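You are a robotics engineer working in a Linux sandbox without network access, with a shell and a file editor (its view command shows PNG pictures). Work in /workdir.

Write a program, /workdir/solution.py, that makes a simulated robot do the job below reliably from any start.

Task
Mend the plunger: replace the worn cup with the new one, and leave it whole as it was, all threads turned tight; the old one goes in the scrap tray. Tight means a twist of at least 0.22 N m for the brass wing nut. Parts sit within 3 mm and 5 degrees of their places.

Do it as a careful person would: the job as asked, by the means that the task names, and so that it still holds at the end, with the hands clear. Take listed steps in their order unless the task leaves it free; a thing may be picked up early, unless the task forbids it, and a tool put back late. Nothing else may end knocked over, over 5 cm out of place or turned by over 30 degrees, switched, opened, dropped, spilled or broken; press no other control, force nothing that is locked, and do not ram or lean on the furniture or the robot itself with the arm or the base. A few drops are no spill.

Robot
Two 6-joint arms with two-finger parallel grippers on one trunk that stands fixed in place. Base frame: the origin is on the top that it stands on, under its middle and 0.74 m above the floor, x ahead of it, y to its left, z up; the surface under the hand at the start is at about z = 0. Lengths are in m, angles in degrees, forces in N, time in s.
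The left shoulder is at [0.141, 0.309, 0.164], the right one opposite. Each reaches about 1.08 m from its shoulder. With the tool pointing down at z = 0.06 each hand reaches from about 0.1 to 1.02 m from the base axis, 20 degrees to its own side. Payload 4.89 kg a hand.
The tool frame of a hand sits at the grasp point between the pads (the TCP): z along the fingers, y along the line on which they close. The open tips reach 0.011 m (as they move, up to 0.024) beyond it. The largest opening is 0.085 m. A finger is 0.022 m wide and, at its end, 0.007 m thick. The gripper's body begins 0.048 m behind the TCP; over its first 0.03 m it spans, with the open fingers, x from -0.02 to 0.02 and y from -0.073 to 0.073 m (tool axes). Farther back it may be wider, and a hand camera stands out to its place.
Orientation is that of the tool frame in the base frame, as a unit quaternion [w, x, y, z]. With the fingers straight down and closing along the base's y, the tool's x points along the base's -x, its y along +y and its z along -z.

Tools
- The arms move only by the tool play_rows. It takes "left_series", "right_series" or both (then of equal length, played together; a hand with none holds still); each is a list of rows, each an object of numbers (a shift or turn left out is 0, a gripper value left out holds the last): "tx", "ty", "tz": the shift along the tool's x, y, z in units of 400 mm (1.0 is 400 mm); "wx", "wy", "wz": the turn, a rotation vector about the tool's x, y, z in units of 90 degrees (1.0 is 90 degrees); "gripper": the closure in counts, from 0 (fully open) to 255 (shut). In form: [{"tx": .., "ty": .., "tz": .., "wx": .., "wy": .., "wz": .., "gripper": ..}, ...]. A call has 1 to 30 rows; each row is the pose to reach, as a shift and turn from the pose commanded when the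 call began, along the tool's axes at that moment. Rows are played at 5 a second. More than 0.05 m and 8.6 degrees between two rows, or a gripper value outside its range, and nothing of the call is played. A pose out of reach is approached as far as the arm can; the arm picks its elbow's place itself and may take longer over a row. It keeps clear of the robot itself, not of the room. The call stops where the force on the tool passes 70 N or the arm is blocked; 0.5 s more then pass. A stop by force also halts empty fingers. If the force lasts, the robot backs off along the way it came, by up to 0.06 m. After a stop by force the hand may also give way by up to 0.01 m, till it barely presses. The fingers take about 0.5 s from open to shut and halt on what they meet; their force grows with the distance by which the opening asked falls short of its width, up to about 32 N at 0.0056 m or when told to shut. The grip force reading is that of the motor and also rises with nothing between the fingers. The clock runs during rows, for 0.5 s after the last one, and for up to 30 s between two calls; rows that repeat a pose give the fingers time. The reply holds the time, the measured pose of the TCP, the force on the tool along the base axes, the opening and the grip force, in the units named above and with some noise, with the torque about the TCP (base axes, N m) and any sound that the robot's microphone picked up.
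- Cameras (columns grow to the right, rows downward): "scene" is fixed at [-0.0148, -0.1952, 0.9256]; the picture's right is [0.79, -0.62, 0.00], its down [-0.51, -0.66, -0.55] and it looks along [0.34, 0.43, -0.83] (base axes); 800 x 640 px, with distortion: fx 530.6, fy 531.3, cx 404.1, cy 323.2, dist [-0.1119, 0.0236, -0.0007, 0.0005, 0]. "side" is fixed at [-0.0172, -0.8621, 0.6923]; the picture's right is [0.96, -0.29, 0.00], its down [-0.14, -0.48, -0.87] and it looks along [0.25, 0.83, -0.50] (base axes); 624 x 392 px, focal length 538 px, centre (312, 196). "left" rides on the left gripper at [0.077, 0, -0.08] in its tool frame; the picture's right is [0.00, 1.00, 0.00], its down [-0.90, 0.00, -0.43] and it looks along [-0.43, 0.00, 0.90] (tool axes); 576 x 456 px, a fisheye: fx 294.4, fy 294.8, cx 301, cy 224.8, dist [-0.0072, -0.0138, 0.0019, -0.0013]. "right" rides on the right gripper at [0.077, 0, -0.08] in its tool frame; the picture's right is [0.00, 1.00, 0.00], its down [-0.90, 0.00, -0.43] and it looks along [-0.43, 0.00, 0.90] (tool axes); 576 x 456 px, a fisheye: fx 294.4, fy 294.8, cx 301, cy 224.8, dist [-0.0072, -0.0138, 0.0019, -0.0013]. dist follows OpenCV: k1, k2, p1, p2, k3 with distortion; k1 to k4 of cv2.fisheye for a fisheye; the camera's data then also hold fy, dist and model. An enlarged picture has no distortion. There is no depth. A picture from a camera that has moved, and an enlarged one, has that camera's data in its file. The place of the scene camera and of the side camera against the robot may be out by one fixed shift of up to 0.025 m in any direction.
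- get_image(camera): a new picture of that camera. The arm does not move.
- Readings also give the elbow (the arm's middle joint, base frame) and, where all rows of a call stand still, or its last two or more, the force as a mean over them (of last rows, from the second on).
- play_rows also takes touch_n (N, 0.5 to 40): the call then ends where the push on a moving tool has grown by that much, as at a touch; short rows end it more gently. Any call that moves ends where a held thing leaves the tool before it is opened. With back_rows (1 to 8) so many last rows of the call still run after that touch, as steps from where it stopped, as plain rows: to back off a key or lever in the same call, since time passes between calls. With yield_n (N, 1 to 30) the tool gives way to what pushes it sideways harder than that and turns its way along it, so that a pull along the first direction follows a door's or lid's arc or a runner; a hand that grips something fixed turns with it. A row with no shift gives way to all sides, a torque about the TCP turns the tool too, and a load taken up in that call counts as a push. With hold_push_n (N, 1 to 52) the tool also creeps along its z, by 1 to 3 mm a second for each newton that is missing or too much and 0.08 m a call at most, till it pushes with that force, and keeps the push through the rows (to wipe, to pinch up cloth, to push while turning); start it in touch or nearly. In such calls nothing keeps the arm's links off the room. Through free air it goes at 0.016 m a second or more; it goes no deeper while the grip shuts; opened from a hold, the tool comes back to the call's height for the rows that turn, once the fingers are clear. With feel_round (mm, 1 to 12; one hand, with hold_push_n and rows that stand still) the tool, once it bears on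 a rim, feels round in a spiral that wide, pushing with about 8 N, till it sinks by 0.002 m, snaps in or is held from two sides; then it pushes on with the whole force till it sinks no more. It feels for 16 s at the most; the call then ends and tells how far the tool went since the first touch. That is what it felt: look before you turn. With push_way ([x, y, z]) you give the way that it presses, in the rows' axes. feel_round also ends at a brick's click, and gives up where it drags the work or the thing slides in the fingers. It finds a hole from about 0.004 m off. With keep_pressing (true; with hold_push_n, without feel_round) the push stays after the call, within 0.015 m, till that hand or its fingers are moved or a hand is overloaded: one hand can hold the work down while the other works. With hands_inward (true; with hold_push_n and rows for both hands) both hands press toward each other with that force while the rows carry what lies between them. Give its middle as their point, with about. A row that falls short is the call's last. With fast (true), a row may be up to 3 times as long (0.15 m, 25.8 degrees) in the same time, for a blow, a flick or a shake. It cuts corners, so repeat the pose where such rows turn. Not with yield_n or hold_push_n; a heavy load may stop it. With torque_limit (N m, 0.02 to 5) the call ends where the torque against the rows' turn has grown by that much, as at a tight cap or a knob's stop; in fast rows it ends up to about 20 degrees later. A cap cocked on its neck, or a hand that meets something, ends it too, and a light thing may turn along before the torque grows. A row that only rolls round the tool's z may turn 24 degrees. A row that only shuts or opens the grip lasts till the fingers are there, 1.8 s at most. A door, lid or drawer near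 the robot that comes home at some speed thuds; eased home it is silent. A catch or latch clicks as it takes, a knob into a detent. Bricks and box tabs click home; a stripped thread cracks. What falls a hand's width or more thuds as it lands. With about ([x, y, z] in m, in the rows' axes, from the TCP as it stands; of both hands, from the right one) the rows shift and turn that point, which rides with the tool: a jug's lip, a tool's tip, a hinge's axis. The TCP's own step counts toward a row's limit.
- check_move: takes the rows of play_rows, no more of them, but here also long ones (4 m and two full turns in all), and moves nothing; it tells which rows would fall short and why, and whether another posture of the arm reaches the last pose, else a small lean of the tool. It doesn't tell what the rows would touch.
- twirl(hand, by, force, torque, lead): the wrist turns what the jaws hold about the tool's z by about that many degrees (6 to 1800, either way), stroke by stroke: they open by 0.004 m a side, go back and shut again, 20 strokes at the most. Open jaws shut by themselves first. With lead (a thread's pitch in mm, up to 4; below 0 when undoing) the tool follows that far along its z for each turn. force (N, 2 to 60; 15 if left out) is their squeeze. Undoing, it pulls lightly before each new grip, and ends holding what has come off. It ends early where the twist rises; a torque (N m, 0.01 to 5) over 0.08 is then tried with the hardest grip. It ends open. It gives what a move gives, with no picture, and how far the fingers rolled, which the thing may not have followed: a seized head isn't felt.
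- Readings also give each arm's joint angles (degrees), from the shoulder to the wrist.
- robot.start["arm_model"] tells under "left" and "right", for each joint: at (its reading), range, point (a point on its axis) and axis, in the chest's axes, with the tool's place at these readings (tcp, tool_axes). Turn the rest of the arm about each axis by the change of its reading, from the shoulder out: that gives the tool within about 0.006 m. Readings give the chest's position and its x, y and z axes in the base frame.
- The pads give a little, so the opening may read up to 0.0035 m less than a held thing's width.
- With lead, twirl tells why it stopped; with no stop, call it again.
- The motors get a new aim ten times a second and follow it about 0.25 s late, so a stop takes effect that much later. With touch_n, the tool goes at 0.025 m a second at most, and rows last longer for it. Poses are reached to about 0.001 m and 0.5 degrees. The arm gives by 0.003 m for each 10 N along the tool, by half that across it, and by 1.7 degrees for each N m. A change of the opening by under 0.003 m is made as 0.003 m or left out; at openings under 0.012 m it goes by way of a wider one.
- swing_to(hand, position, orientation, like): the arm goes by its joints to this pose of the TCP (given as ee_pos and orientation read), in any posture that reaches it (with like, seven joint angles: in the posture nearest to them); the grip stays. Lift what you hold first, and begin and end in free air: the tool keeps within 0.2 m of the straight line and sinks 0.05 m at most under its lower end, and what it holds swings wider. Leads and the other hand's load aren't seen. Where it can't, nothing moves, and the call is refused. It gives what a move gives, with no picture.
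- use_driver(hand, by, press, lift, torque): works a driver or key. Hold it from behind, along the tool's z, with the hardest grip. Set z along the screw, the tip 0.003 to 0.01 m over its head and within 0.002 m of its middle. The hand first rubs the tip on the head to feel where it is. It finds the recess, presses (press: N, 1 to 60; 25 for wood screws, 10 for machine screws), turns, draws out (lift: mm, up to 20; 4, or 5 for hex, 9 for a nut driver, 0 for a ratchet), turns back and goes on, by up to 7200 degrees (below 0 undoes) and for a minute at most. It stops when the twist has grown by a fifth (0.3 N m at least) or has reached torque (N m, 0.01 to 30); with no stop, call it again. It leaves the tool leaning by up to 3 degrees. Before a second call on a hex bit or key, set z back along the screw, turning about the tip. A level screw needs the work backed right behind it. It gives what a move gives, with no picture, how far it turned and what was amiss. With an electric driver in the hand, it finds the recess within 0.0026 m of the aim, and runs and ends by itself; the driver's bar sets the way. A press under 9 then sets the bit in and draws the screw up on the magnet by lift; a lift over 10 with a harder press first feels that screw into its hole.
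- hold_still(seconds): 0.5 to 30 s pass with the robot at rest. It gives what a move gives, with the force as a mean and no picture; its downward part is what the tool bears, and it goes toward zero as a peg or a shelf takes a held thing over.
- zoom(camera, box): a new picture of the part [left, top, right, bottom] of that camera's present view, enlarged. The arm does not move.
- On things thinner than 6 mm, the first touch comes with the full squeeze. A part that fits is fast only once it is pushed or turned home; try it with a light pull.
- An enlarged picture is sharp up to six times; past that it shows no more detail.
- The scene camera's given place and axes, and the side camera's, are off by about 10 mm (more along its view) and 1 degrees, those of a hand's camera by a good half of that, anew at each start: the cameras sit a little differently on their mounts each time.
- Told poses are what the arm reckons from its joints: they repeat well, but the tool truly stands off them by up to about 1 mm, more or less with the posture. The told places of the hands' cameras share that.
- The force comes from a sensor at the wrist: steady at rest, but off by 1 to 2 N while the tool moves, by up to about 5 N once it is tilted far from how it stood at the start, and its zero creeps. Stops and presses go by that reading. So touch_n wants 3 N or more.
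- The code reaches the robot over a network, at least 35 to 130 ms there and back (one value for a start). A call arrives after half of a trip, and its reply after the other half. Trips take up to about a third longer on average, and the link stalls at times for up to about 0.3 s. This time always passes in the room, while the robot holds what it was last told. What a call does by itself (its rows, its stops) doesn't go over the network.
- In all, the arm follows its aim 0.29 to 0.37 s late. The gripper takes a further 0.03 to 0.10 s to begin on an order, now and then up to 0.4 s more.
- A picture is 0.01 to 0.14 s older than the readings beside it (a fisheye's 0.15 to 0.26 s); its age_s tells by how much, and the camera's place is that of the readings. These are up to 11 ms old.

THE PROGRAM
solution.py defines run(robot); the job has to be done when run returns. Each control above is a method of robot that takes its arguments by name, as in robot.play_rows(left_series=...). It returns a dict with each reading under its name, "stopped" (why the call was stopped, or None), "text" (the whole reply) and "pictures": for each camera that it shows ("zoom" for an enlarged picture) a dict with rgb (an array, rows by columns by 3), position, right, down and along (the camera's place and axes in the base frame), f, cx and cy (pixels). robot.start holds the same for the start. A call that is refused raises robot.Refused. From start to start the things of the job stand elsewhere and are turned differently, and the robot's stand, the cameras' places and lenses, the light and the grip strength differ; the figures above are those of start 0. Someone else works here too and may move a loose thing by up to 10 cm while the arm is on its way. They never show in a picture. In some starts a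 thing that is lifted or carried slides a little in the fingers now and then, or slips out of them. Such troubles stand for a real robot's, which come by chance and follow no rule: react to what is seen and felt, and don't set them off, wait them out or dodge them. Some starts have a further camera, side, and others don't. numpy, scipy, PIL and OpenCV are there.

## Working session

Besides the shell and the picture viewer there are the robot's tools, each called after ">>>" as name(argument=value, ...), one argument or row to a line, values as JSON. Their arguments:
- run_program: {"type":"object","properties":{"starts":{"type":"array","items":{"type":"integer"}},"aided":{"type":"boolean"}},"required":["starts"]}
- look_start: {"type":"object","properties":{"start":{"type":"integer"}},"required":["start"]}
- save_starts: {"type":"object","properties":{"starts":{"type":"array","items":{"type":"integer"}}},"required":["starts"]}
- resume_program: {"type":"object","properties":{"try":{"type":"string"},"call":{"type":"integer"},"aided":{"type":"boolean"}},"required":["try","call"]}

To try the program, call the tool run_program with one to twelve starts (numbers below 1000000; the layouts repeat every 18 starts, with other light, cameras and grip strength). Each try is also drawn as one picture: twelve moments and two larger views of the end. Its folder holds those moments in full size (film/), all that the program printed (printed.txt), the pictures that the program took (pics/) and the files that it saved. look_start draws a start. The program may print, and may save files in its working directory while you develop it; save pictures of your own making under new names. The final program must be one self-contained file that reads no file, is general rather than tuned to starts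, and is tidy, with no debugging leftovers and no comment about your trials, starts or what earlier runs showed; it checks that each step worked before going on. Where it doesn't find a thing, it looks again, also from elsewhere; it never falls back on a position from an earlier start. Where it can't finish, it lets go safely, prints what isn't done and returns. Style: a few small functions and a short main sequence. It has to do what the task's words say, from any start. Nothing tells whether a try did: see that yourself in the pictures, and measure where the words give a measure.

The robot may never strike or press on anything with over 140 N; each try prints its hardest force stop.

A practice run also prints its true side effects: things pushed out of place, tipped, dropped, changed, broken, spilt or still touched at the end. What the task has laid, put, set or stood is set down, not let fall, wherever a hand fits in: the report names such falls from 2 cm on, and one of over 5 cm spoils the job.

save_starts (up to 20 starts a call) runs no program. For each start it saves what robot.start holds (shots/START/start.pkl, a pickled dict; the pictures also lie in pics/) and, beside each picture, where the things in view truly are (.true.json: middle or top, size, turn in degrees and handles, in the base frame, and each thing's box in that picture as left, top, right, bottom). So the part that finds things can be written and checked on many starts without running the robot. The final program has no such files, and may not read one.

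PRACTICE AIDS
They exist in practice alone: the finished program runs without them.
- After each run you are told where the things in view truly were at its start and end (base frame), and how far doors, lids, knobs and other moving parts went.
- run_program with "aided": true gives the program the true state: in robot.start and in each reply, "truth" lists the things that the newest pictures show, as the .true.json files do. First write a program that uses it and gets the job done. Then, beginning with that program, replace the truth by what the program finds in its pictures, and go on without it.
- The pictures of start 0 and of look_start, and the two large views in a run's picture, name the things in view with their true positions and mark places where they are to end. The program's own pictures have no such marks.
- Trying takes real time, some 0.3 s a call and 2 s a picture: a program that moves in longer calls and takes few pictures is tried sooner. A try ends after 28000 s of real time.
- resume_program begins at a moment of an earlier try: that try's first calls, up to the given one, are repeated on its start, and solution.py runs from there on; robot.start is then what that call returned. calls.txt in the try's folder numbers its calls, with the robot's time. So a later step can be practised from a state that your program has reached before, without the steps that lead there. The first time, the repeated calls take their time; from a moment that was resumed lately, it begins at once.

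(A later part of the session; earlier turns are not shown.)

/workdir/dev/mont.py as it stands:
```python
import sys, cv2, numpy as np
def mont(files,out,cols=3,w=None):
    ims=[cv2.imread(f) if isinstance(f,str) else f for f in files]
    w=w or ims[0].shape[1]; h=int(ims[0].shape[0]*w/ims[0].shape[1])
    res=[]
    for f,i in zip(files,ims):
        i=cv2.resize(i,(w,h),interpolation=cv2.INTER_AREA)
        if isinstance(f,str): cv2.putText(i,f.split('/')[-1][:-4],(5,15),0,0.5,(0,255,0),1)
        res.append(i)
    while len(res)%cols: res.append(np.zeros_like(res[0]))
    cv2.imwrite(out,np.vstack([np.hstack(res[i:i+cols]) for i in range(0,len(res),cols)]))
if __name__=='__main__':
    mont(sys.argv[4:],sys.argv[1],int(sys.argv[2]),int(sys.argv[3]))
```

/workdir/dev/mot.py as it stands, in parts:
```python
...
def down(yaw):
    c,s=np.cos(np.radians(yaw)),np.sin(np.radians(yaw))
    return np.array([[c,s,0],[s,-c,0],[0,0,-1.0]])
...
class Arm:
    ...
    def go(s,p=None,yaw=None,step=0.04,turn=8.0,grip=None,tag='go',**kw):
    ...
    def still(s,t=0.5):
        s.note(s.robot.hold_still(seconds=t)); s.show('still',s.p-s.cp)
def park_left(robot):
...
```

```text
[18.4] right go p=[0.27   0.0999 0.1508] err=[ 0.  -0.1  0.8] yaw=291.8 z=[ 0. -0.] F=[ 0.4 -0.3 -0.1] T=[0.04 0.08 0.  ] w=0.0852 gf=0.0 j1,7=[ 54.2 -57.6] stop=None
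[19.3] right wait p=[0.2698 0.0997 0.1508] err=[-0.2 -0.3  0.8] yaw=291.8 z=[-0.0005  0.0028] F=[0.  0.2 0.2] T=[-0.02  0.02  0.01] w=0.0852 gf=0.1 j1,7=[ 54.2 -57.6] stop=None
[20.9] right roll p=[0.2699 0.0998 0.1508] err=[-0.1 -0.2  0.8] yaw=201.8 z=[ 0.0023 -0.0016] F=[ 0.1 -0.7  0.2] T=[0.11 0.03 0.02] w=0.0852 gf=0.0 j1,7=[54.3 32.4] stop=None
[21.8] right wait p=[0.2699 0.0998 0.1508] err=[-0.1 -0.2  0.8] yaw=202.1 z=[ 0.0023 -0.0016] F=[ 0.  -0.6  0.4] T=[0.09 0.01 0.01] w=0.0852 gf=0.1 j1,7=[54.2 32.2] stop=None
[23.4] right roll p=[0.2699 0.0999 0.1507] err=[-0.1 -0.1  0.7] yaw=111.8 z=[-0.0022 -0.0033] F=[ 0.3 -0.3  0.1] T=[0.03 0.04 0.02] w=0.0852 gf=0.0 j1,7=[ 54.2 122.4] stop=None
[24.3] right wait p=[0.2699 0.0999 0.1508] err=[-0.1 -0.1  0.8] yaw=112.0 z=[-0.0022 -0.0033] F=[ 0.2 -0.4 -0.3] T=[0.06 0.02 0.02] w=0.0852 gf=0.0 j1,7=[ 54.2 122.2] stop=None
[25.6] right go p=[0.2696 0.0997 0.2106] err=[-0.4 -0.3  0.6] yaw=112.0 z=[0.0011 0.0017] F=[-0.1  0.3 -0.7] T=[-0.05  0.   -0.01] w=0.0852 gf=0.0 j1,7=[ 54.2 122.2] stop=None
[26.4] right wait p=[0.2697 0.0997 0.2102] err=[-0.3 -0.3  0.2] yaw=112.0 z=[0. 0.] F=[ 0.1  0.1 -1. ] T=[-0.01  0.03 -0.01] w=0.0852 gf=0.1 j1,7=[ 54.2 122.2] stop=None
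   TRUTH brass wing nut [0.27, 0.1, 0.123] -90.0 0 [0.11, 0.136]
[28.4] right go p=[0.2375 0.3262 0.2101] err=[-0.5  0.2  0.1] yaw=150.2 z=[-0.0024 -0.0014] F=[ 0.2 -0.7 -0.4] T=[0.1  0.02 0.02] w=0.0852 gf=0.0 j1,7=[66.5 96.4] stop=None
[29.5] right go p=[0.2379 0.326  0.1606] err=[-0.1  0.   0.6] yaw=150.1 z=[-0.0039  0.001 ] F=[-0.1  0.1  0. ] T=[-0.01 -0.02  0.02] w=0.0852 gf=0.1 j1,7=[66.5 96.4] stop=None
[30.4] right wait p=[0.2379 0.326  0.1607] err=[-0.1  0.   0.7] yaw=150.1 z=[-0.0039  0.001 ] F=[ 0.1 -0.4 -0.1] T=[0.05 0.01 0.02] w=0.0852 gf=0.1 j1,7=[66.5 96.4] stop=None
   TRUTH new cup [0.238, 0.326, 0.009] -16.0 0 [0.0, 0.017]

start 32: the program ran to its end; ended at 32 s after 31 calls; force stops 0; side effects: none; picture: runs/007_start32/film.png
truly, at the start (base frame, m): new cup middle [0.33, 0.238, 0.009], turned -148.0 degrees; brass follower middle [0.27, 0.1, 0.084], turned -90.0 degrees; red valve ring middle [0.27, 0.1, 0.104], turned -90.0 degrees; brass wing nut middle [0.27, 0.1, 0.123], turned -90.0 degrees; worn cup middle [0.27, 0.1, 0.075], turned -90.0 degrees; scrap top [0.26, -0.115, 0.004], turned -90.0 degrees; leaflet middle [0.546, 0.142, 0.133], turned -76.0 degrees; scrap tray middle [0.26, -0.115, 0.015], turned -90.0 degrees
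truly, at the end (base frame, m): new cup middle [0.33, 0.238, 0.009], turned -148.0 degrees; brass follower middle [0.27, 0.1, 0.084], turned -90.0 degrees; red valve ring middle [0.27, 0.1, 0.104], turned -90.0 degrees; brass wing nut middle [0.27, 0.1, 0.123], turned -90.0 degrees; worn cup middle [0.27, 0.1, 0.075], turned -90.0 degrees; scrap top [0.26, -0.115, 0.004], turned -90.0 degrees; leaflet middle [0.546, 0.142, 0.133], turned -76.0 degrees; scrap tray middle [0.26, -0.115, 0.015], turned -90.0 degrees
right go p=[0.2705 0.0993 0.2097] err=[ 0.5 -0.7 -0.3] yaw=292.0 z=[-0.0011 -0.0017] F=[-0.8 -0.1  0.1] T=[ 0.   -0.11  0.  ] w=0.0853 gf=0.0 j1,7=[ 54.1 -57.9] stop=None
[19.8] right wait p=[0.2702 0.0993 0.2098] err=[ 0.2 -0.7 -0.2] yaw=291.9 z=[ 0.0005 -0.0028] F=[-1.3  0.3  0.4] T=[-0.06 -0.17  0.01] w=0.0853 gf=0.1 j1,7=[ 54.2 -57.7] stop=None
   TRUTH brass wing nut [0.27, 0.1, 0.123] -90.0 0 [0.11, 0.136]
[20.9] right go p=[0.2704 0.0997 0.1502] err=[ 0.4 -0.3  0.2] yaw=291.9 z=[ 0.0005 -0.0028] F=[-0.3 -0.4 -0.4] T=[ 0.07 -0.04  0.01] w=0.0853 gf=0.0 j1,7=[ 54.2 -57.7] stop=None
[21.8] right wait p=[0.2704 0.0996 0.1502] err=[ 0.4 -0.4  0.2] yaw=291.9 z=[ 0.0017 -0.0011] F=[-0.1 -0.3  0. ] T=[0.05 0.   0.01] w=0.0853 gf=0.0 j1,7=[ 54.2 -57.7] stop=None
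[23.4] right roll p=[0.2703 0.0997 0.1502] err=[ 0.3 -0.3  0.2] yaw=201.8 z=[-0.0016 -0.0023] F=[-1.   0.1  0.2] T=[-0.02 -0.15  0.  ] w=0.0853 gf=0.0 j1,7=[54.2 32.3] stop=None
[24.2] right wait p=[0.2703 0.0997 0.1503] err=[ 0.3 -0.3  0.3] yaw=202.1 z=[-0.0016 -0.0023] F=[-0.8  0.2  0.5] T=[-0.03 -0.1   0.01] w=0.0853 gf=0.1 j1,7=[54.2 32.1] stop=None
[25.8] right roll p=[0.2703 0.0998 0.1502] err=[ 0.3 -0.2  0.2] yaw=111.8 z=[-0.0028 -0.0005] F=[-0.4  0.4  0.1] T=[-0.06 -0.05  0.  ] w=0.0853 gf=0.0 j1,7=[ 54.1 122.3] stop=None
[26.6] right wait p=[0.2703 0.0998 0.1502] err=[ 0.3 -0.2  0.2] yaw=112.0 z=[-0.0028 -0.0005] F=[-0.4  0.2  0.3] T=[-0.03 -0.07  0.  ] w=0.0853 gf=0.0 j1,7=[ 54.1 122.1] stop=None
[27.8] right go p=[0.2704 0.1002 0.2097] err=[ 0.4  0.2 -0.3] yaw=112.0 z=[-0.0017  0.0011] F=[-0.8  0.  -1.2] T=[-0.01 -0.12 -0.01] w=0.0853 gf=0.0 j1,7=[ 54.1 122.2] stop=None
[28.6] right wait p=[0.2701 0.0999 0.2095] err=[ 0.1 -0.1 -0.5] yaw=112.0 z=[-0.0028 -0.0005] F=[-0.6 -0.4 -1. ] T=[ 0.06 -0.07  0.  ] w=0.0853 gf=0.1 j1,7=[ 54.1 122.2] stop=None
   TRUTH brass wing nut [0.27, 0.1, 0.123] -90.0 0 [0.11, 0.136]
[30.4] right go p=[0.3305 0.2378 0.2092] err=[ 0.5 -0.2 -0.8] yaw=150.1 z=[-0.0015 -0.0058] F=[-0.3 -0.2  0. ] T=[ 0.04 -0.04  0.  ] w=0.0853 gf=0.1 j1,7=[56.8 86.7] stop=None
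[31.5] right go p=[0.3306 0.2378 0.1599] err=[ 0.6 -0.2 -0.1] yaw=150.0 z=[-0.001  -0.0039] F=[-0.9  0.   0. ] T=[ 0.01 -0.12  0.01] w=0.0853 gf=0.1 j1,7=[56.8 86.8] stop=None
[32.4] right wait p=[0.3305 0.2378 0.1601] err=[ 0.5 -0.2  0.1] yaw=150.0 z=[-0.0005 -0.0019] F=[-0.4  0.3  0.2] T=[-0.03 -0.05  0.01] w=0.0853 gf=0.1 j1,7=[56.8 86.8] stop=None
   TRUTH new cup [0.33, 0.238, 0.009] -148.0 0 [0.0, 0.017]

start 34: the program ran to its end; ended at 32 s after 31 calls; force stops 0; side effects: none; picture: runs/007_start34/film.png
truly, at the start (base frame, m): new cup middle [0.219, 0.1, 0.009], turned -143.0 degrees; brass follower middle [0.12, 0.05, 0.084], turned -90.0 degrees; red valve ring middle [0.12, 0.05, 0.104], turned -90.0 degrees; brass wing nut middle [0.12, 0.05, 0.123], turned -90.0 degrees; worn cup middle [0.12, 0.05, 0.075], turned -90.0 degrees; scrap top [0.11, -0.165, 0.004], turned -90.0 degrees; leaflet middle [0.421, 0.037, 0.133], turned -98.0 degrees
truly, at the end (base frame, m): new cup middle [0.219, 0.1, 0.009], turned -143.0 degrees; brass follower middle [0.12, 0.05, 0.084], turned -90.0 degrees; red valve ring middle [0.12, 0.05, 0.104], turned -90.0 degrees; brass wing nut middle [0.12, 0.05, 0.123], turned -90.0 degrees; worn cup middle [0.12, 0.05, 0.075], turned -90.0 degrees; scrap top [0.11, -0.165, 0.004], turned -90.0 degrees; leaflet middle [0.421, 0.037, 0.133], turned -98.0 degrees; scrap tray middle [0.11, -0.165, 0.015], turned -90.0 degrees
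nut [0.12, 0.05, 0.123] -90.0 0 [0.11, 0.136]
[17.9] right go p=[0.1204 0.0501 0.2101] err=[0.4 0.1 0.1] yaw=292.0 z=[-0.0039 -0.0022] F=[0.4 0.1 0.4] T=[0.   0.07 0.  ] w=0.0851 gf=0.1 j1,7=[ 66.2 -45.8] stop=None
[18.8] right wait p=[0.1204 0.0501 0.2102] err=[0.4 0.1 0.2] yaw=292.0 z=[-0.0056 -0.0011] F=[0.4 0.1 0.4] T=[-0.01  0.07  0.01] w=0.0851 gf=0.0 j1,7=[ 66.2 -45.8] stop=None
   TRUTH brass wing nut [0.12, 0.05, 0.123] -90.0 0 [0.11, 0.136]
[20.1] right go p=[0.1205 0.05   0.1499] err=[ 0.5  0.  -0.1] yaw=292.0 z=[ 0.0017 -0.0011] F=[0.  0.  0.3] T=[0.01 0.   0.03] w=0.0851 gf=0.1 j1,7=[ 66.3 -45.7] stop=None
[21.0] right wait p=[0.1204 0.0502 0.1501] err=[0.4 0.2 0.1] yaw=292.0 z=[0.0028 0.0005] F=[-0.1 -0.3  0.5] T=[ 0.05 -0.02  0.02] w=0.0851 gf=0.1 j1,7=[ 66.3 -45.7] stop=None
[22.6] right roll p=[0.1205 0.0503 0.1502] err=[0.5 0.3 0.2] yaw=202.1 z=[ 0.0027 -0.0035] F=[ 0.4 -0.4  0.5] T=[0.05 0.06 0.01] w=0.0851 gf=0.0 j1,7=[66.4 44.2] stop=None
[23.5] right wait p=[0.1205 0.0502 0.1501] err=[0.5 0.2 0.1] yaw=202.1 z=[ 0.0027 -0.0035] F=[ 0.3 -0.4  0.5] T=[0.05 0.05 0.02] w=0.0851 gf=0.0 j1,7=[66.3 44.1] stop=None
[25.1] right roll p=[0.1206 0.0504 0.1501] err=[0.6 0.4 0.1] yaw=111.9 z=[-0.005  -0.0039] F=[-0.4 -0.4  0.6] T=[ 0.06 -0.05  0.04] w=0.0851 gf=0.1 j1,7=[ 66.2 134.3] stop=None
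[26.0] right wait p=[0.1206 0.0504 0.1501] err=[0.6 0.4 0.1] yaw=112.0 z=[-0.0022 -0.0033] F=[-0.4 -0.3  1.1] T=[ 0.04 -0.05  0.05] w=0.0851 gf=0.2 j1,7=[ 66.2 134.2] stop=None
[27.4] right go p=[0.1206 0.0502 0.2096] err=[ 0.6  0.2 -0.4] yaw=112.0 z=[-0.0017  0.0011] F=[-0.4 -0.3  0.5] T=[ 0.04 -0.04  0.02] w=0.0851 gf=0.0 j1,7=[ 66.2 134.2] stop=None
[28.3] right wait p=[0.1206 0.0502 0.2094] err=[ 0.6  0.2 -0.6] yaw=112.0 z=[-0.0017  0.0011] F=[ 0.4 -0.2 -0.1] T=[0.02 0.06 0.  ] w=0.0851 gf=0.0 j1,7=[ 66.2 134.2] stop=None
   TRUTH brass wing nut [0.12, 0.05, 0.123] -90.0 0 [0.11, 0.136]
[30.2] right go p=[0.2186 0.1004 0.21  ] err=[-0.4  0.4  0. ] yaw=150.0 z=[-0.0014  0.0024] F=[-0.3 -0.5  0.2] T=[ 0.07 -0.06  0.03] w=0.0851 gf=0.1 j1,7=[58.7 88.7] stop=None
[31.3] right go p=[0.2188 0.1003 0.1597] err=[-0.2  0.3 -0.3] yaw=149.9 z=[0.001  0.0039] F=[0.  0.1 0.3] T=[-0.01  0.   -0.01] w=0.0851 gf=0.2 j1,7=[58.7 88.8] stop=None
[32.2] right wait p=[0.2187 0.1002 0.1599] err=[-0.3  0.2 -0.1] yaw=149.9 z=[0.001  0.0039] F=[0.2 0.2 0.4] T=[-0.03  0.03 -0.01] w=0.0851 gf=0.1 j1,7=[58.7 88.8] stop=None
   TRUTH new cup [0.219, 0.1, 0.009] -143.0 0 [0.0, 0.017]

start 35: the program ran to its end; ended at 30 s after 31 calls; force stops 0; side effects: none; picture: runs/007_start35/film.png
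truly, at the start (base frame, m): new cup middle [-0.003, 0.175, 0.009], turned 93.0 degrees; brass follower middle [0.12, 0.05, 0.084], turned -90.0 degrees; red valve ring middle [0.12, 0.05, 0.104], turned -90.0 degrees; brass wing nut middle [0.12, 0.05, 0.123], turned -90.0 degrees; worn cup middle [0.12, 0.05, 0.075], turned -90.0 degrees; scrap top [0.11, -0.165, 0.004], turned -90.0 degrees; leaflet middle [0.399, 0.055, 0.133], turned -92.0 degrees
truly, at the end (base frame, m): new cup middle [-0.003, 0.175, 0.009], turned 93.0 degrees; brass follower middle [0.12, 0.05, 0.084], turned -90.0 degrees; red valve ring middle [0.12, 0.05, 0.104], turned -90.0 degrees; brass wing nut middle [0.12, 0.05, 0.123], turned -90.0 degrees; worn cup middle [0.12, 0.05, 0.075], turned -90.0 degrees; scrap top [0.11, -0.165, 0.004], turned -90.0 degrees; scrap tray middle [0.11, -0.165, 0.015], turned -90.0 degrees; leaflet middle [0.399, 0.055, 0.133], turned -92.0 degrees
] right go p=[0.1203 0.0497 0.1501] err=[ 0.3 -0.3  0.1] yaw=291.8 z=[-0.0044  0.0006] F=[-0.1  0.9 -0.3] T=[-0.13 -0.02  0.  ] w=0.0851 gf=0.0 j1,7=[ 66.1 -45.7] stop=None
     ['head pan, tilt: [-5.4, 69.7]']
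[19.1] right wait p=[0.1203 0.0497 0.1504] err=[ 0.3 -0.3  0.4] yaw=291.8 z=[-0.0044  0.0006] F=[ 0.   1.  -0.3] T=[-0.15  0.    0.  ] w=0.0851 gf=0.1 j1,7=[ 66.1 -45.7] stop=None
     ['head pan, tilt: [-5.4, 69.7]']
[20.6] right roll p=[0.1203 0.0496 0.1502] err=[ 0.3 -0.4  0.2] yaw=202.1 z=[0.0016 0.0023] F=[-0.5  0.1 -0.3] T=[ 0.   -0.06 -0.01] w=0.0851 gf=0.0 j1,7=[66.3 44.2] stop=None
     ['head pan, tilt: [-5.4, 69.7]']
[21.5] right wait p=[0.1203 0.0496 0.1502] err=[ 0.3 -0.4  0.2] yaw=202.3 z=[0.0016 0.0023] F=[-0.7  0.5 -0.1] T=[-0.06 -0.09  0.  ] w=0.0851 gf=0.0 j1,7=[66.3 44. ] stop=None
     ['head pan, tilt: [-5.4, 69.7]']
[23.0] right roll p=[0.1204 0.0497 0.1501] err=[ 0.4 -0.3  0.1] yaw=111.8 z=[ 0.0033 -0.0022] F=[-0.9  0.6 -0.3] T=[-0.08 -0.13 -0.01] w=0.0851 gf=0.0 j1,7=[ 66.3 134.5] stop=None
     ['head pan, tilt: [-5.4, 69.7]']
[23.9] right wait p=[0.1204 0.0497 0.1501] err=[ 0.4 -0.3  0.1] yaw=112.0 z=[ 0.0033 -0.0022] F=[-0.6  0.4  0.1] T=[-0.06 -0.09  0.01] w=0.0851 gf=0.1 j1,7=[ 66.3 134.3] stop=None
     ['head pan, tilt: [-5.4, 69.7]']
[25.1] right go p=[0.1201 0.0496 0.2104] err=[ 0.1 -0.4  0.4] yaw=112.0 z=[ 0.0017 -0.0011] F=[-0.5  0.3 -1.4] T=[-0.05 -0.08 -0.02] w=0.0851 gf=0.0 j1,7=[ 66.3 134.3] stop=None
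     ['head pan, tilt: [-5.4, 69.7]']
[26.0] right wait p=[0.1201 0.0497 0.2101] err=[ 0.1 -0.3  0.1] yaw=112.0 z=[ 0.0033 -0.0022] F=[-0.3  0.6 -1.5] T=[-0.08 -0.06 -0.02] w=0.0851 gf=0.1 j1,7=[ 66.3 134.3] stop=None
     ['head pan, tilt: [-5.4, 69.7]']
   TRUTH brass wing nut [0.12, 0.05, 0.123] -90.0 0 [0.11, 0.136]
[27.8] right go p=[-0.0033  0.1748  0.2097] err=[-0.3 -0.2 -0.3] yaw=150.0 z=[ 0.0039 -0.001 ] F=[-0.2  0.3  0.4] T=[-0.03 -0.03  0.  ] w=0.0851 gf=0.1 j1,7=[ 83.2 113.3] stop=None
     ['head pan, tilt: [-5.4, 69.7]']
[28.9] right go p=[-0.0035  0.1747  0.1599] err=[-0.5 -0.3 -0.1] yaw=149.8 z=[0. 0.] F=[-0.7  1.2  0.5] T=[-0.16 -0.09  0.01] w=0.0851 gf=0.0 j1,7=[ 83.1 113.3] stop=None
     ['head pan, tilt: [-5.4, 69.7]']
[29.8] right wait p=[-0.0035  0.1747  0.1601] err=[-0.5 -0.3  0.1] yaw=149.8 z=[0.0005 0.0019] F=[-0.6  0.6  0.3] T=[-0.08 -0.09  0.01] w=0.0851 gf=0.0 j1,7=[ 83.1 113.3] stop=None
     ['head pan, tilt: [-5.4, 69.7]']
   TRUTH new cup [-0.003, 0.175, 0.009] 93.0 0 [0.0, 0.017]

start 40: the program ran to its end; ended at 31 s after 31 calls; force stops 0; side effects: none; picture: runs/007_start40/film.png
truly, at the start (base frame, m): new cup middle [-0.002, 0.111, 0.009], turned 153.0 degrees; brass follower middle [0.12, 0.05, 0.084], turned -90.0 degrees; red valve ring middle [0.12, 0.05, 0.104], turned -90.0 degrees; brass wing nut middle [0.12, 0.05, 0.123], turned -90.0 degrees; worn cup middle [0.12, 0.05, 0.075], turned -90.0 degrees; scrap top [0.11, -0.165, 0.004], turned -90.0 degrees; leaflet middle [0.39, 0.192, 0.133], turned -108.0 degrees
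truly, at the end (base frame, m): new cup middle [-0.002, 0.111, 0.009], turned 153.0 degrees; brass follower middle [0.12, 0.05, 0.084], turned -90.0 degrees; red valve ring middle [0.12, 0.05, 0.104], turned -90.0 degrees; brass wing nut middle [0.12, 0.05, 0.123], turned -90.0 degrees; worn cup middle [0.12, 0.05, 0.075], turned -90.0 degrees; scrap top [0.11, -0.165, 0.004], turned -90.0 degrees; scrap tray middle [0.11, -0.165, 0.015], turned -90.0 degrees; leaflet middle [0.39, 0.192, 0.133], turned -108.0 degrees
.01  0.09 -0.01] w=0.0851 gf=0.1 j1,7=[ 66.3 -45.6] stop=None
[17.6] right wait p=[0.12   0.0498 0.2103] err=[ 0.  -0.2  0.3] yaw=291.9 z=[0.0011 0.0017] F=[0.6 0.  0.6] T=[0.  0.1 0. ] w=0.0851 gf=0.0 j1,7=[ 66.3 -45.6] stop=None
   TRUTH brass wing nut [0.12, 0.05, 0.123] -90.0 0 [0.11, 0.136]
[18.9] right go p=[0.1194 0.0498 0.15  ] err=[-0.6 -0.2  0. ] yaw=291.9 z=[ 0. -0.] F=[ 0.7 -0.7  0.1] T=[0.09 0.09 0.01] w=0.0851 gf=0.1 j1,7=[ 66.4 -45.5] stop=None
[19.8] right wait p=[0.1196 0.0498 0.1499] err=[-0.4 -0.2 -0.1] yaw=291.9 z=[0.0011 0.0017] F=[ 0.5 -0.7  0.1] T=[0.1  0.08 0.01] w=0.0851 gf=0.0 j1,7=[ 66.3 -45.5] stop=None
[21.4] right roll p=[0.1196 0.0499 0.1499] err=[-0.4 -0.1 -0.1] yaw=201.9 z=[ 0.0023 -0.0016] F=[0.4 0.3 0. ] T=[-0.05  0.07  0.  ] w=0.0851 gf=0.0 j1,7=[66.4 44.5] stop=None
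[22.4] right wait p=[0.1196 0.0499 0.1499] err=[-0.4 -0.1 -0.1] yaw=202.0 z=[ 0.0023 -0.0016] F=[ 0.4  0.  -0.1] T=[-0.02  0.08  0.  ] w=0.0851 gf=0.0 j1,7=[66.4 44.3] stop=None
[24.0] right roll p=[0.1197 0.05   0.1505] err=[-0.3  0.   0.5] yaw=112.2 z=[-0.0028 -0.0005] F=[0.6 0.  0.4] T=[0.02 0.09 0.  ] w=0.0851 gf=0.0 j1,7=[ 66.3 134.1] stop=None
[25.0] right wait p=[0.1197 0.05   0.1505] err=[-0.3  0.   0.5] yaw=112.3 z=[-0.0028 -0.0005] F=[ 0.7 -0.2  0.3] T=[0.04 0.11 0.  ] w=0.0851 gf=0.1 j1,7=[ 66.3 134. ] stop=None
[26.2] right go p=[0.1196 0.0495 0.2105] err=[-0.4 -0.5  0.5] yaw=112.3 z=[-0.0028 -0.0005] F=[ 0.3 -0.6 -0.3] T=[ 0.08  0.05 -0.01] w=0.0851 gf=0.1 j1,7=[ 66.3 133.9] stop=None
[27.1] right wait p=[0.1196 0.0496 0.2102] err=[-0.4 -0.4  0.2] yaw=112.3 z=[-0.0028 -0.0005] F=[ 0.2 -0.5 -0.2] T=[ 0.07  0.03 -0.02] w=0.0851 gf=0.0 j1,7=[ 66.3 133.9] stop=None
   TRUTH brass wing nut [0.12, 0.05, 0.123] -90.0 0 [0.11, 0.136]
[29.1] right go p=[-0.0026  0.1109  0.2106] err=[-0.6 -0.1  0.6] yaw=150.1 z=[ 0.0019 -0.0005] F=[ 0.6 -0.5 -0.1] T=[ 0.07  0.09 -0.01] w=0.0851 gf=0.0 j1,7=[ 82.3 112.2] stop=None
[30.2] right go p=[-0.0022  0.1112  0.1772] err=[-0.2  0.2 17.2] yaw=150.0 z=[0. 0.] F=[0.1 0.2 0.4] T=[-0.03  0.01  0.02] w=0.0851 gf=0.2 j1,7=[ 82.2 112.2] stop=None
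     ["right hand out of reach, approached as far as the arm can: row 2 (row 2: the arm would meet the robot's body; short by 0.017 m and 0.0 degrees)"]
[31.1] right wait p=[-0.0022  0.1112  0.1773] err=[-0.2  0.2 17.3] yaw=150.0 z=[0. 0.] F=[0.  0.3 0.7] T=[-0.05  0.01  0.01] w=0.0851 gf=0.0 j1,7=[ 82.2 112.2] stop=None
   TRUTH new cup [-0.002, 0.111, 0.009] 153.0 0 [0.0, 0.017]

start 54: the program ran to its end; ended at 30 s after 31 calls; force stops 0; side effects: none; picture: runs/007_start54/film.png
truly, at the start (base frame, m): new cup middle [0.36, 0.194, 0.009], turned 0.0 degrees; brass follower middle [0.27, 0.15, 0.084], turned -90.0 degrees; red valve ring middle [0.27, 0.15, 0.104], turned -90.0 degrees; brass wing nut middle [0.27, 0.15, 0.123], turned -90.0 degrees; worn cup middle [0.27, 0.15, 0.075], turned -90.0 degrees; scrap top [0.26, -0.065, 0.004], turned -90.0 degrees; leaflet middle [0.565, 0.336, 0.133], turned -82.0 degrees
truly, at the end (base frame, m): new cup middle [0.36, 0.194, 0.009], turned 0.0 degrees; brass follower middle [0.27, 0.15, 0.084], turned -90.0 degrees; red valve ring middle [0.27, 0.15, 0.104], turned -90.0 degrees; brass wing nut middle [0.27, 0.15, 0.123], turned -90.0 degrees; worn cup middle [0.27, 0.15, 0.075], turned -90.0 degrees; scrap top [0.26, -0.065, 0.004], turned -90.0 degrees; leaflet middle [0.565, 0.336, 0.133], turned -82.0 degrees; scrap tray middle [0.26, -0.065, 0.015], turned -90.0 degrees
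 0.15, 0.123] -90.0 0 [0.11, 0.136]
[16.2] right go p=[0.2702 0.1492 0.2097] err=[ 0.2 -0.8 -0.3] yaw=292.0 z=[-0.0017  0.0011] F=[0.4 0.4 0.2] T=[-0.07  0.04  0.02] w=0.0853 gf=0.0 j1,7=[ 56.9 -55.1] stop=None
[17.1] right wait p=[0.2699 0.1493 0.21  ] err=[-0.1 -0.7  0. ] yaw=292.0 z=[0.0011 0.0017] F=[0.5 0.2 0.1] T=[-0.04  0.06  0.02] w=0.0853 gf=0.0 j1,7=[ 57. -55.] stop=None
   TRUTH brass wing nut [0.27, 0.15, 0.123] -90.0 0 [0.11, 0.136]
[18.4] right go p=[0.2702 0.15   0.1501] err=[0.2 0.  0.1] yaw=292.0 z=[-0.0017  0.0011] F=[0.4 0.2 0.2] T=[-0.03  0.07  0.01] w=0.0853 gf=0.1 j1,7=[ 57. -55.] stop=None
[19.3] right wait p=[0.2701 0.1499 0.1499] err=[ 0.1 -0.1 -0.1] yaw=292.0 z=[0.0011 0.0017] F=[0.5 0.4 0.2] T=[-0.07  0.08  0.01] w=0.0853 gf=0.0 j1,7=[ 57. -55.] stop=None
[20.8] right roll p=[0.2698 0.1506 0.1499] err=[-0.2  0.6 -0.1] yaw=201.7 z=[ 0.0023 -0.0016] F=[0.  0.1 0. ] T=[-0.02  0.01  0.01] w=0.0853 gf=0.2 j1,7=[57.2 35.5] stop=None
[21.7] right wait p=[0.2698 0.1506 0.15  ] err=[-0.2  0.6  0. ] yaw=201.9 z=[ 0.0023 -0.0016] F=[0.5 0.5 0.1] T=[-0.07  0.07  0.01] w=0.0853 gf=0.0 j1,7=[57.2 35.2] stop=None
[23.3] right roll p=[0.2701 0.1504 0.15  ] err=[0.1 0.4 0. ] yaw=111.9 z=[ 0.0017 -0.0011] F=[-0.1  0.1  0.3] T=[-0.01 -0.01  0.  ] w=0.0853 gf=0.1 j1,7=[ 57.1 125.1] stop=None
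[24.2] right wait p=[0.2702 0.1504 0.1501] err=[0.2 0.4 0.1] yaw=112.2 z=[ 0.0017 -0.0011] F=[0.6 0.2 0.1] T=[-0.02  0.09  0.  ] w=0.0853 gf=0.1 j1,7=[ 57.1 124.9] stop=None
[25.4] right go p=[0.2699 0.1501 0.2094] err=[-0.1  0.1 -0.6] yaw=112.2 z=[ 0.0017 -0.0011] F=[ 0.1 -0.1 -0.6] T=[ 0.03  0.03 -0.02] w=0.0853 gf=0.0 j1,7=[ 57.1 124.9] stop=None
[26.2] right wait p=[0.27   0.1502 0.2093] err=[ 0.   0.2 -0.7] yaw=112.2 z=[ 0.0017 -0.0011] F=[ 0.3  0.1 -0.3] T=[ 0.    0.06 -0.02] w=0.0853 gf=0.0 j1,7=[ 57.1 124.9] stop=None
   TRUTH brass wing nut [0.27, 0.15, 0.123] -90.0 0 [0.11, 0.136]
[28.2] right go p=[0.3595 0.1941 0.2101] err=[-0.5  0.1  0.1] yaw=150.0 z=[0.0044 0.0009] F=[ 0.2  0.2 -0.3] T=[-0.01  0.04 -0.03] w=0.0853 gf=0.0 j1,7=[52.7 82.8] stop=None
[29.3] right go p=[0.3596 0.1942 0.1596] err=[-0.4  0.2 -0.4] yaw=150.0 z=[ 0.0019 -0.0005] F=[ 0.2  0.1 -0.4] T=[-0.01  0.03  0.02] w=0.0853 gf=0.1 j1,7=[52.7 82.7] stop=None
[30.2] right wait p=[0.3596 0.1942 0.1599] err=[-0.4  0.2 -0.1] yaw=150.0 z=[ 0.0019 -0.0005] F=[ 0.3 -0.1 -0.2] T=[0.01 0.04 0.02] w=0.0853 gf=0.0 j1,7=[52.7 82.7] stop=None
   TRUTH new cup [0.36, 0.194, 0.009] 0.0 0 [0.0, 0.017]
```

```bash
cd /workdir; ls runs/007_start19/pics/*.png | xargs -n1 basename | tr '\n' ' '; python3 - <<'EOF'
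import sys,glob; sys.path.insert(0,'/workdir/dev')
from mont import mont
ds=sorted(glob.glob('/workdir/runs/007_*'))
f=lambda d,k,t: sorted(x for x in glob.glob(d+f'/pics/*_{t}.png') if '/000_' not in x)[k]
mont([f(d,0,'right') for d in ds],'/tmp/m0.png',4,480)
mont([f(d,1,'zoom') for d in ds],'/tmp/m1.png',6,300)
EOF
```

```text
000_left.png 000_right.png 000_scene.png 000_side.png 007_right.png 011_right.png 014_right.png 015_zoom.png 019_zoom.png 022_zoom.png 026_zoom.png 029_right.png 030_zoom.png 035_right.png 036_zoom.png 
```

View /tmp/m0.png

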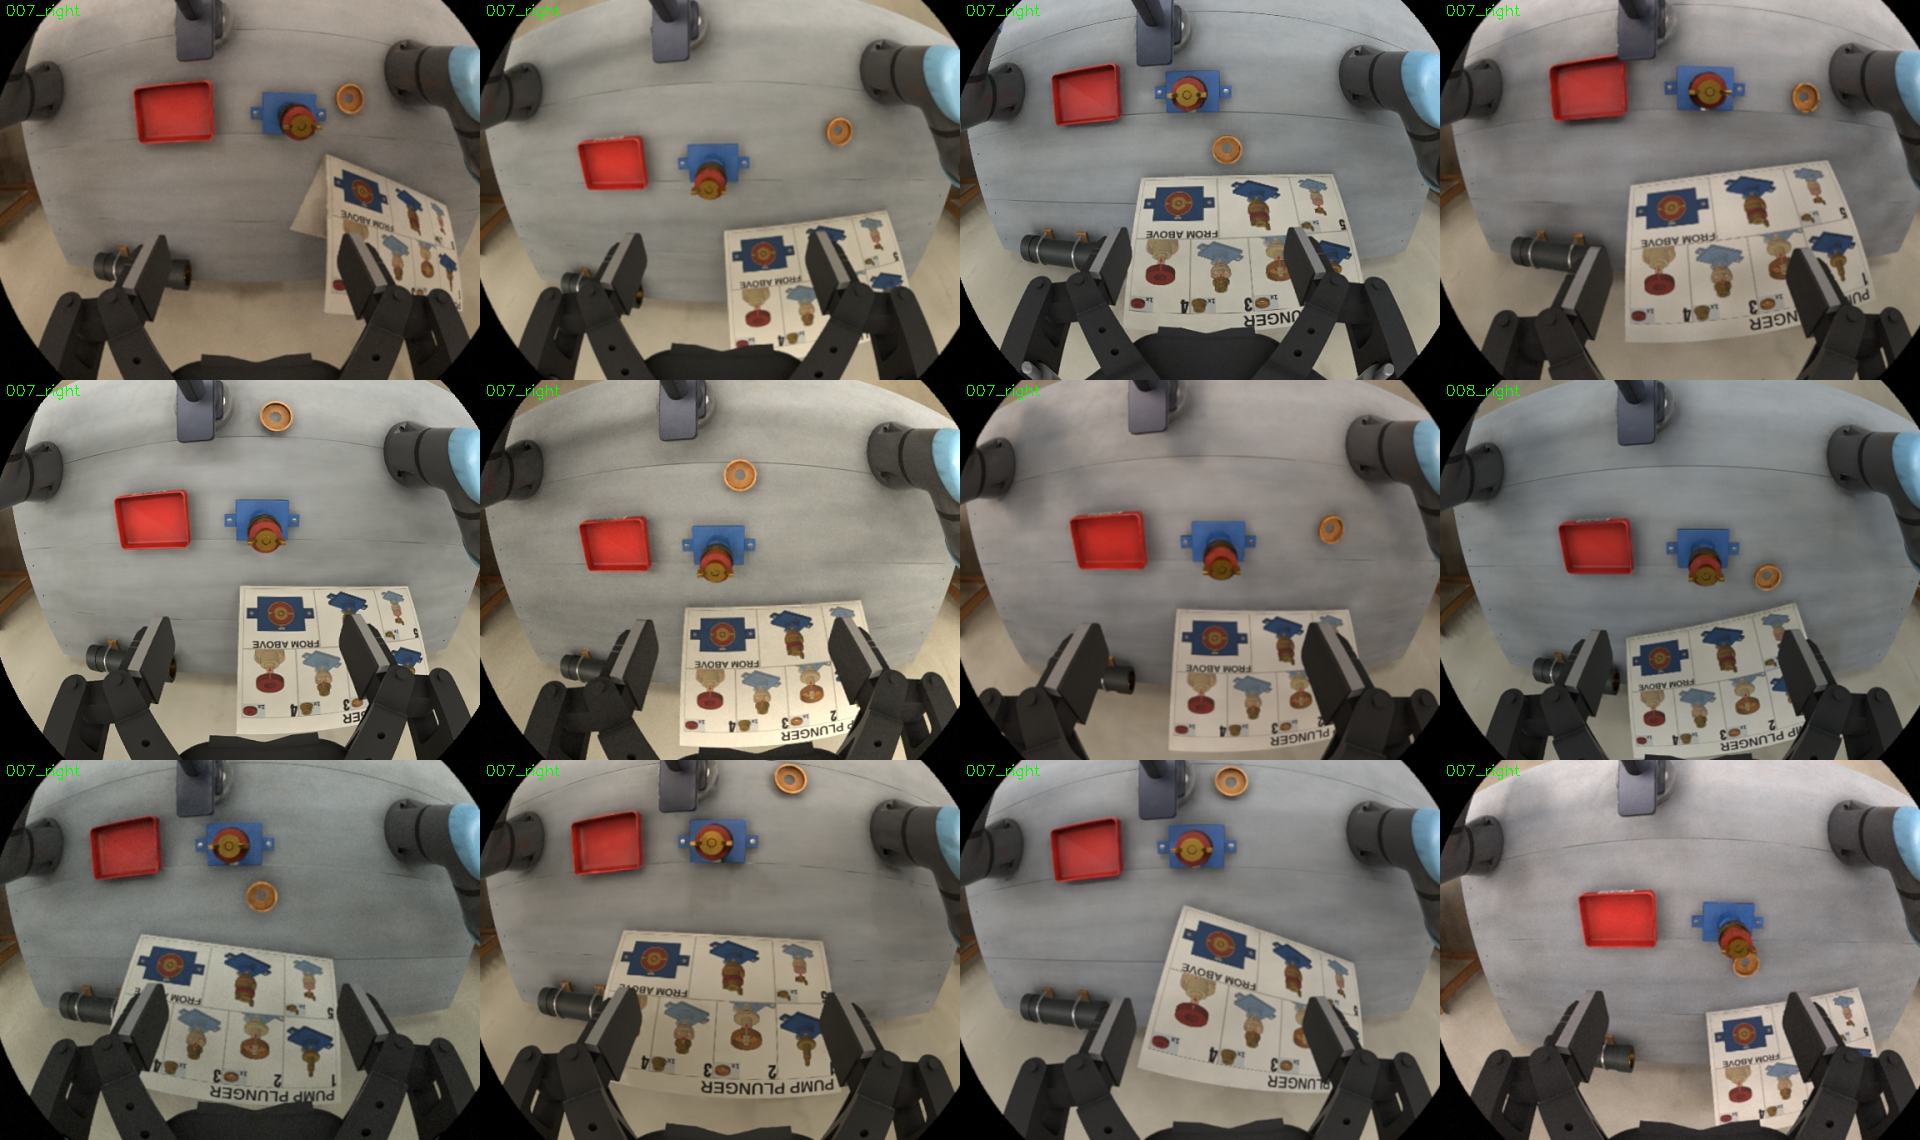

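View /tmp/m1.png

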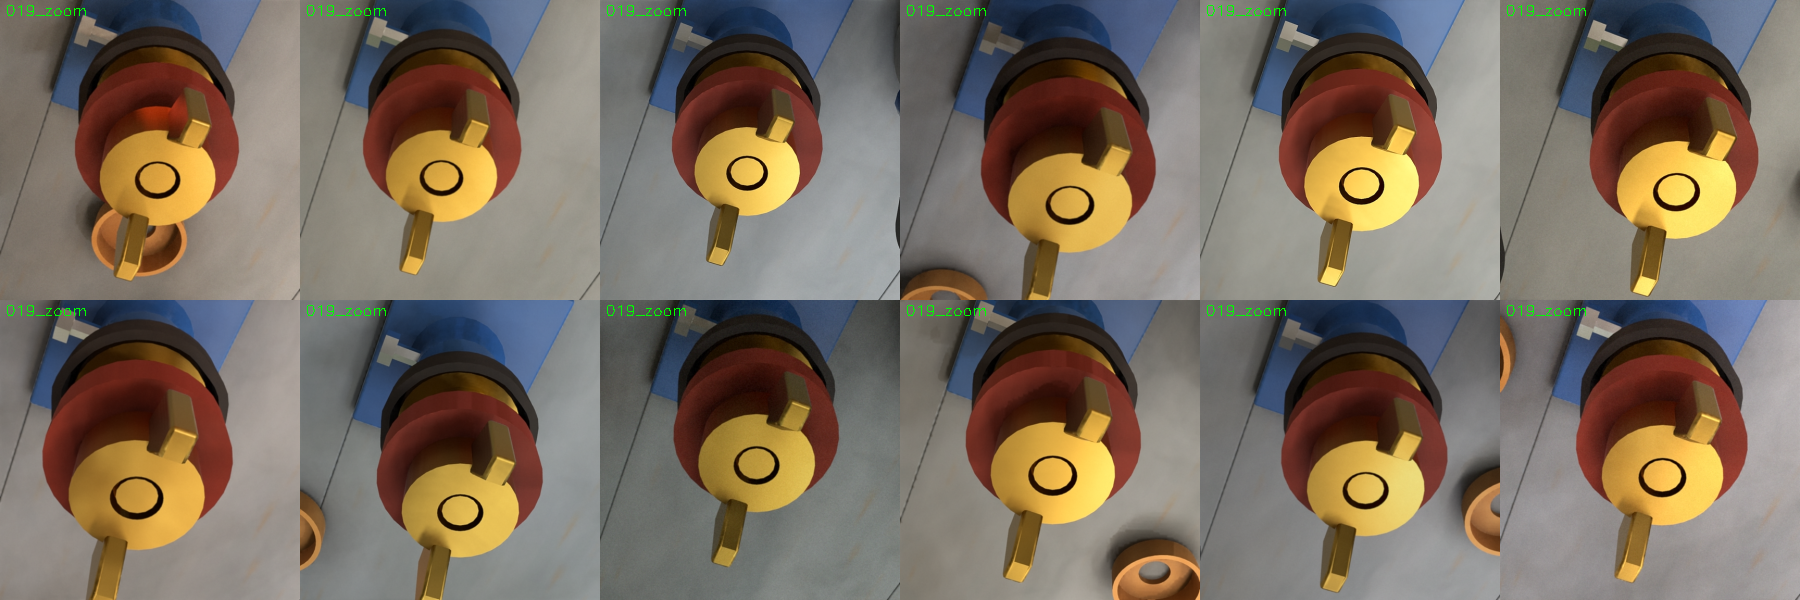

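```bash
cd /workdir; cat dev/mot.py > solution.py; cat >> solution.py <<'EOF'
LOG=open('log.txt','w')
_print=print
def print(*a): _print(*a,file=LOG,flush=True)
def run(robot):
    park_left(robot)
    A=Arm(robot,'right')
    A.go([*A.cp[:2],0.38],step=0.05)
    A.go([0.18,0.12,0.30],240,step=0.05)
    def chk(p,yaw):
        rows=A.rows([(np.array([p[0],p[1],0.3]),down(yaw)),(np.array(p),down(yaw))])
        return robot.check_move(right_series=rows)
    r=chk([-0.002,0.111,0.022],150); print(list(r), r['text'])
    r=chk([0.2,0.111,0.022],150); print(list(r), r['text'])
    ok=r['text']
    for p in ([-0.002,0.111,0.022],[-0.003,0.175,0.022],[0.023,0.124,0.022],[0.122,0.29,0.022],[0.133,0.091,0.022],[0.12,0.05,0.087],[0.12,0.05,0.135],[0.11,-0.165,0.025],[0.11,-0.115,0.025],[0.11,0.0,0.022],[0.06,0.1,0.022],[-0.05,0.15,0.022],[0.0,0.27,0.022]):
        out=[]
        for yaw in range(90,420,20):
            t=chk(p,yaw)['text']
            import re
            m=re.findall(r'short by ([0-9.]+) m',t)
            out.append(f"{yaw}:{'ok' if not m else m[-1]}")
        print(p,' '.join(out))
    A.go([0.12,0.15,0.2],240)
    for yaw in (130,250):
        A.go(None,yaw); A.still(); robot.get_image(camera='right')
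EOF
```

```text
(no output)
```

>>> run_program(
  starts=[40],
)

```text
start 40: the program ran to its end; ended at 42 s after 234 calls; force stops 0; side effects: none; picture: runs/008_start40/film.png
truly, at the start (base frame, m): new cup middle [-0.002, 0.111, 0.009], turned 153.0 degrees; brass follower middle [0.12, 0.05, 0.084], turned -90.0 degrees; red valve ring middle [0.12, 0.05, 0.104], turned -90.0 degrees; brass wing nut middle [0.12, 0.05, 0.123], turned -90.0 degrees; worn cup middle [0.12, 0.05, 0.075], turned -90.0 degrees; scrap top [0.11, -0.165, 0.004], turned -90.0 degrees; leaflet middle [0.39, 0.192, 0.133], turned -108.0 degrees
truly, at the end (base frame, m): new cup middle [-0.002, 0.111, 0.009], turned 153.0 degrees; brass follower middle [0.12, 0.05, 0.084], turned -90.0 degrees; red valve ring middle [0.12, 0.05, 0.104], turned -90.0 degrees; brass wing nut middle [0.12, 0.05, 0.123], turned -90.0 degrees; worn cup middle [0.12, 0.05, 0.075], turned -90.0 degrees; scrap top [0.11, -0.165, 0.004], turned -90.0 degrees; leaflet middle [0.39, 0.192, 0.133], turned -108.0 degrees; scrap tray middle [0.11, -0.165, 0.015], turned -90.0 degrees
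```

```bash
cd /workdir; d=$(ls -d runs/008*); ls $d; grep -v "^\[[0-9.]*\] " $d/log.txt | cut -c1-600
```

```text
calls.txt
film
film.png
log.txt
pics
printed.txt
solution.py
['stopped', 'text', 'right hand would fall short', 'pictures'] right hand would fall short: row 2 (row 2: the arm would meet the robot's body; short by 0.155 m and 0.0 degrees; no clear posture reaches the last pose from here; it does with the tool turned by [-13.0, 7.0, 0.0] degrees about the base axes)
['stopped', 'text', 'every row is in reach', 'pictures'] every row is in reach
[-0.002, 0.111, 0.022] 90:0.155 110:0.155 130:0.155 150:0.155 170:0.155 190:0.155 210:0.155 230:0.155 250:0.155 270:0.155 290:0.155 310:0.155 330:0.155 350:0.155 370:0.155 390:0.155 410:0.155
[-0.003, 0.175, 0.022] 90:ok 110:ok 130:ok 150:ok 170:ok 190:ok 210:ok 230:ok 250:ok 270:ok 290:ok 310:ok 330:ok 350:ok 370:ok 390:ok 410:ok
[0.023, 0.124, 0.022] 90:0.075 110:0.075 130:0.075 150:0.075 170:0.075 190:0.075 210:0.075 230:0.075 250:0.075 270:0.075 290:0.075 310:0.075 330:0.075 350:0.075 370:0.075 390:0.075 410:0.075
[0.122, 0.29, 0.022] 90:0.023 110:0.023 130:0.024 150:0.023 170:0.024 190:0.024 210:0.024 230:0.024 250:0.024 270:0.024 290:0.024 310:0.024 330:0.023 350:0.024 370:0.023 390:0.023 410:0.023
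[0.133, 0.091, 0.022] 90:ok 110:ok 130:ok 150:ok 170:ok 190:ok 210:ok 230:ok 250:ok 270:ok 290:ok 310:ok 330:ok 350:ok 370:ok 390:ok 410:ok
[0.12, 0.05, 0.087] 90:ok 110:ok 130:ok 150:ok 170:ok 190:ok 210:ok 230:ok 250:ok 270:ok 290:ok 310:ok 330:ok 350:ok 370:ok 390:ok 410:ok
[0.12, 0.05, 0.135] 90:ok 110:ok 130:ok 150:ok 170:ok 190:ok 210:ok 230:ok 250:ok 270:ok 290:ok 310:ok 330:ok 350:ok 370:ok 390:ok 410:ok
[0.11, -0.165, 0.025] 90:ok 110:ok 130:ok 150:ok 170:ok 190:ok 210:ok 230:ok 250:ok 270:ok 290:ok 310:ok 330:ok 350:ok 370:ok 390:ok 410:0.01
[0.11, -0.115, 0.025] 90:ok 110:ok 130:ok 150:ok 170:ok 190:ok 210:ok 230:ok 250:ok 270:ok 290:ok 310:ok 330:ok 350:ok 370:ok 390:ok 410:ok
[0.11, 0.0, 0.022] 90:0.028 110:ok 130:ok 150:ok 170:ok 190:ok 210:ok 230:ok 250:ok 270:0.028 290:ok 310:ok 330:ok 350:ok 370:ok 390:ok 410:ok
[0.06, 0.1, 0.022] 90:ok 110:ok 130:ok 150:ok 170:ok 190:ok 210:ok 230:ok 250:ok 270:ok 290:ok 310:ok 330:ok 350:ok 370:ok 390:ok 410:ok
[-0.05, 0.15, 0.022] 90:0.008 110:0.007 130:0.007 150:0.008 170:0.008 190:0.007 210:0.007 230:0.007 250:0.007 270:0.007 290:0.007 310:0.008 330:0.008 350:0.007 370:0.007 390:0.008 410:0.007
[0.0, 0.27, 0.022] 90:0.052 110:ok 130:0.023 150:0.029 170:0.028 190:0.02 210:ok 230:ok 250:ok 270:ok 290:ok 310:0.023 330:0.029 350:0.028 370:0.019 390:ok 410:0.064
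```

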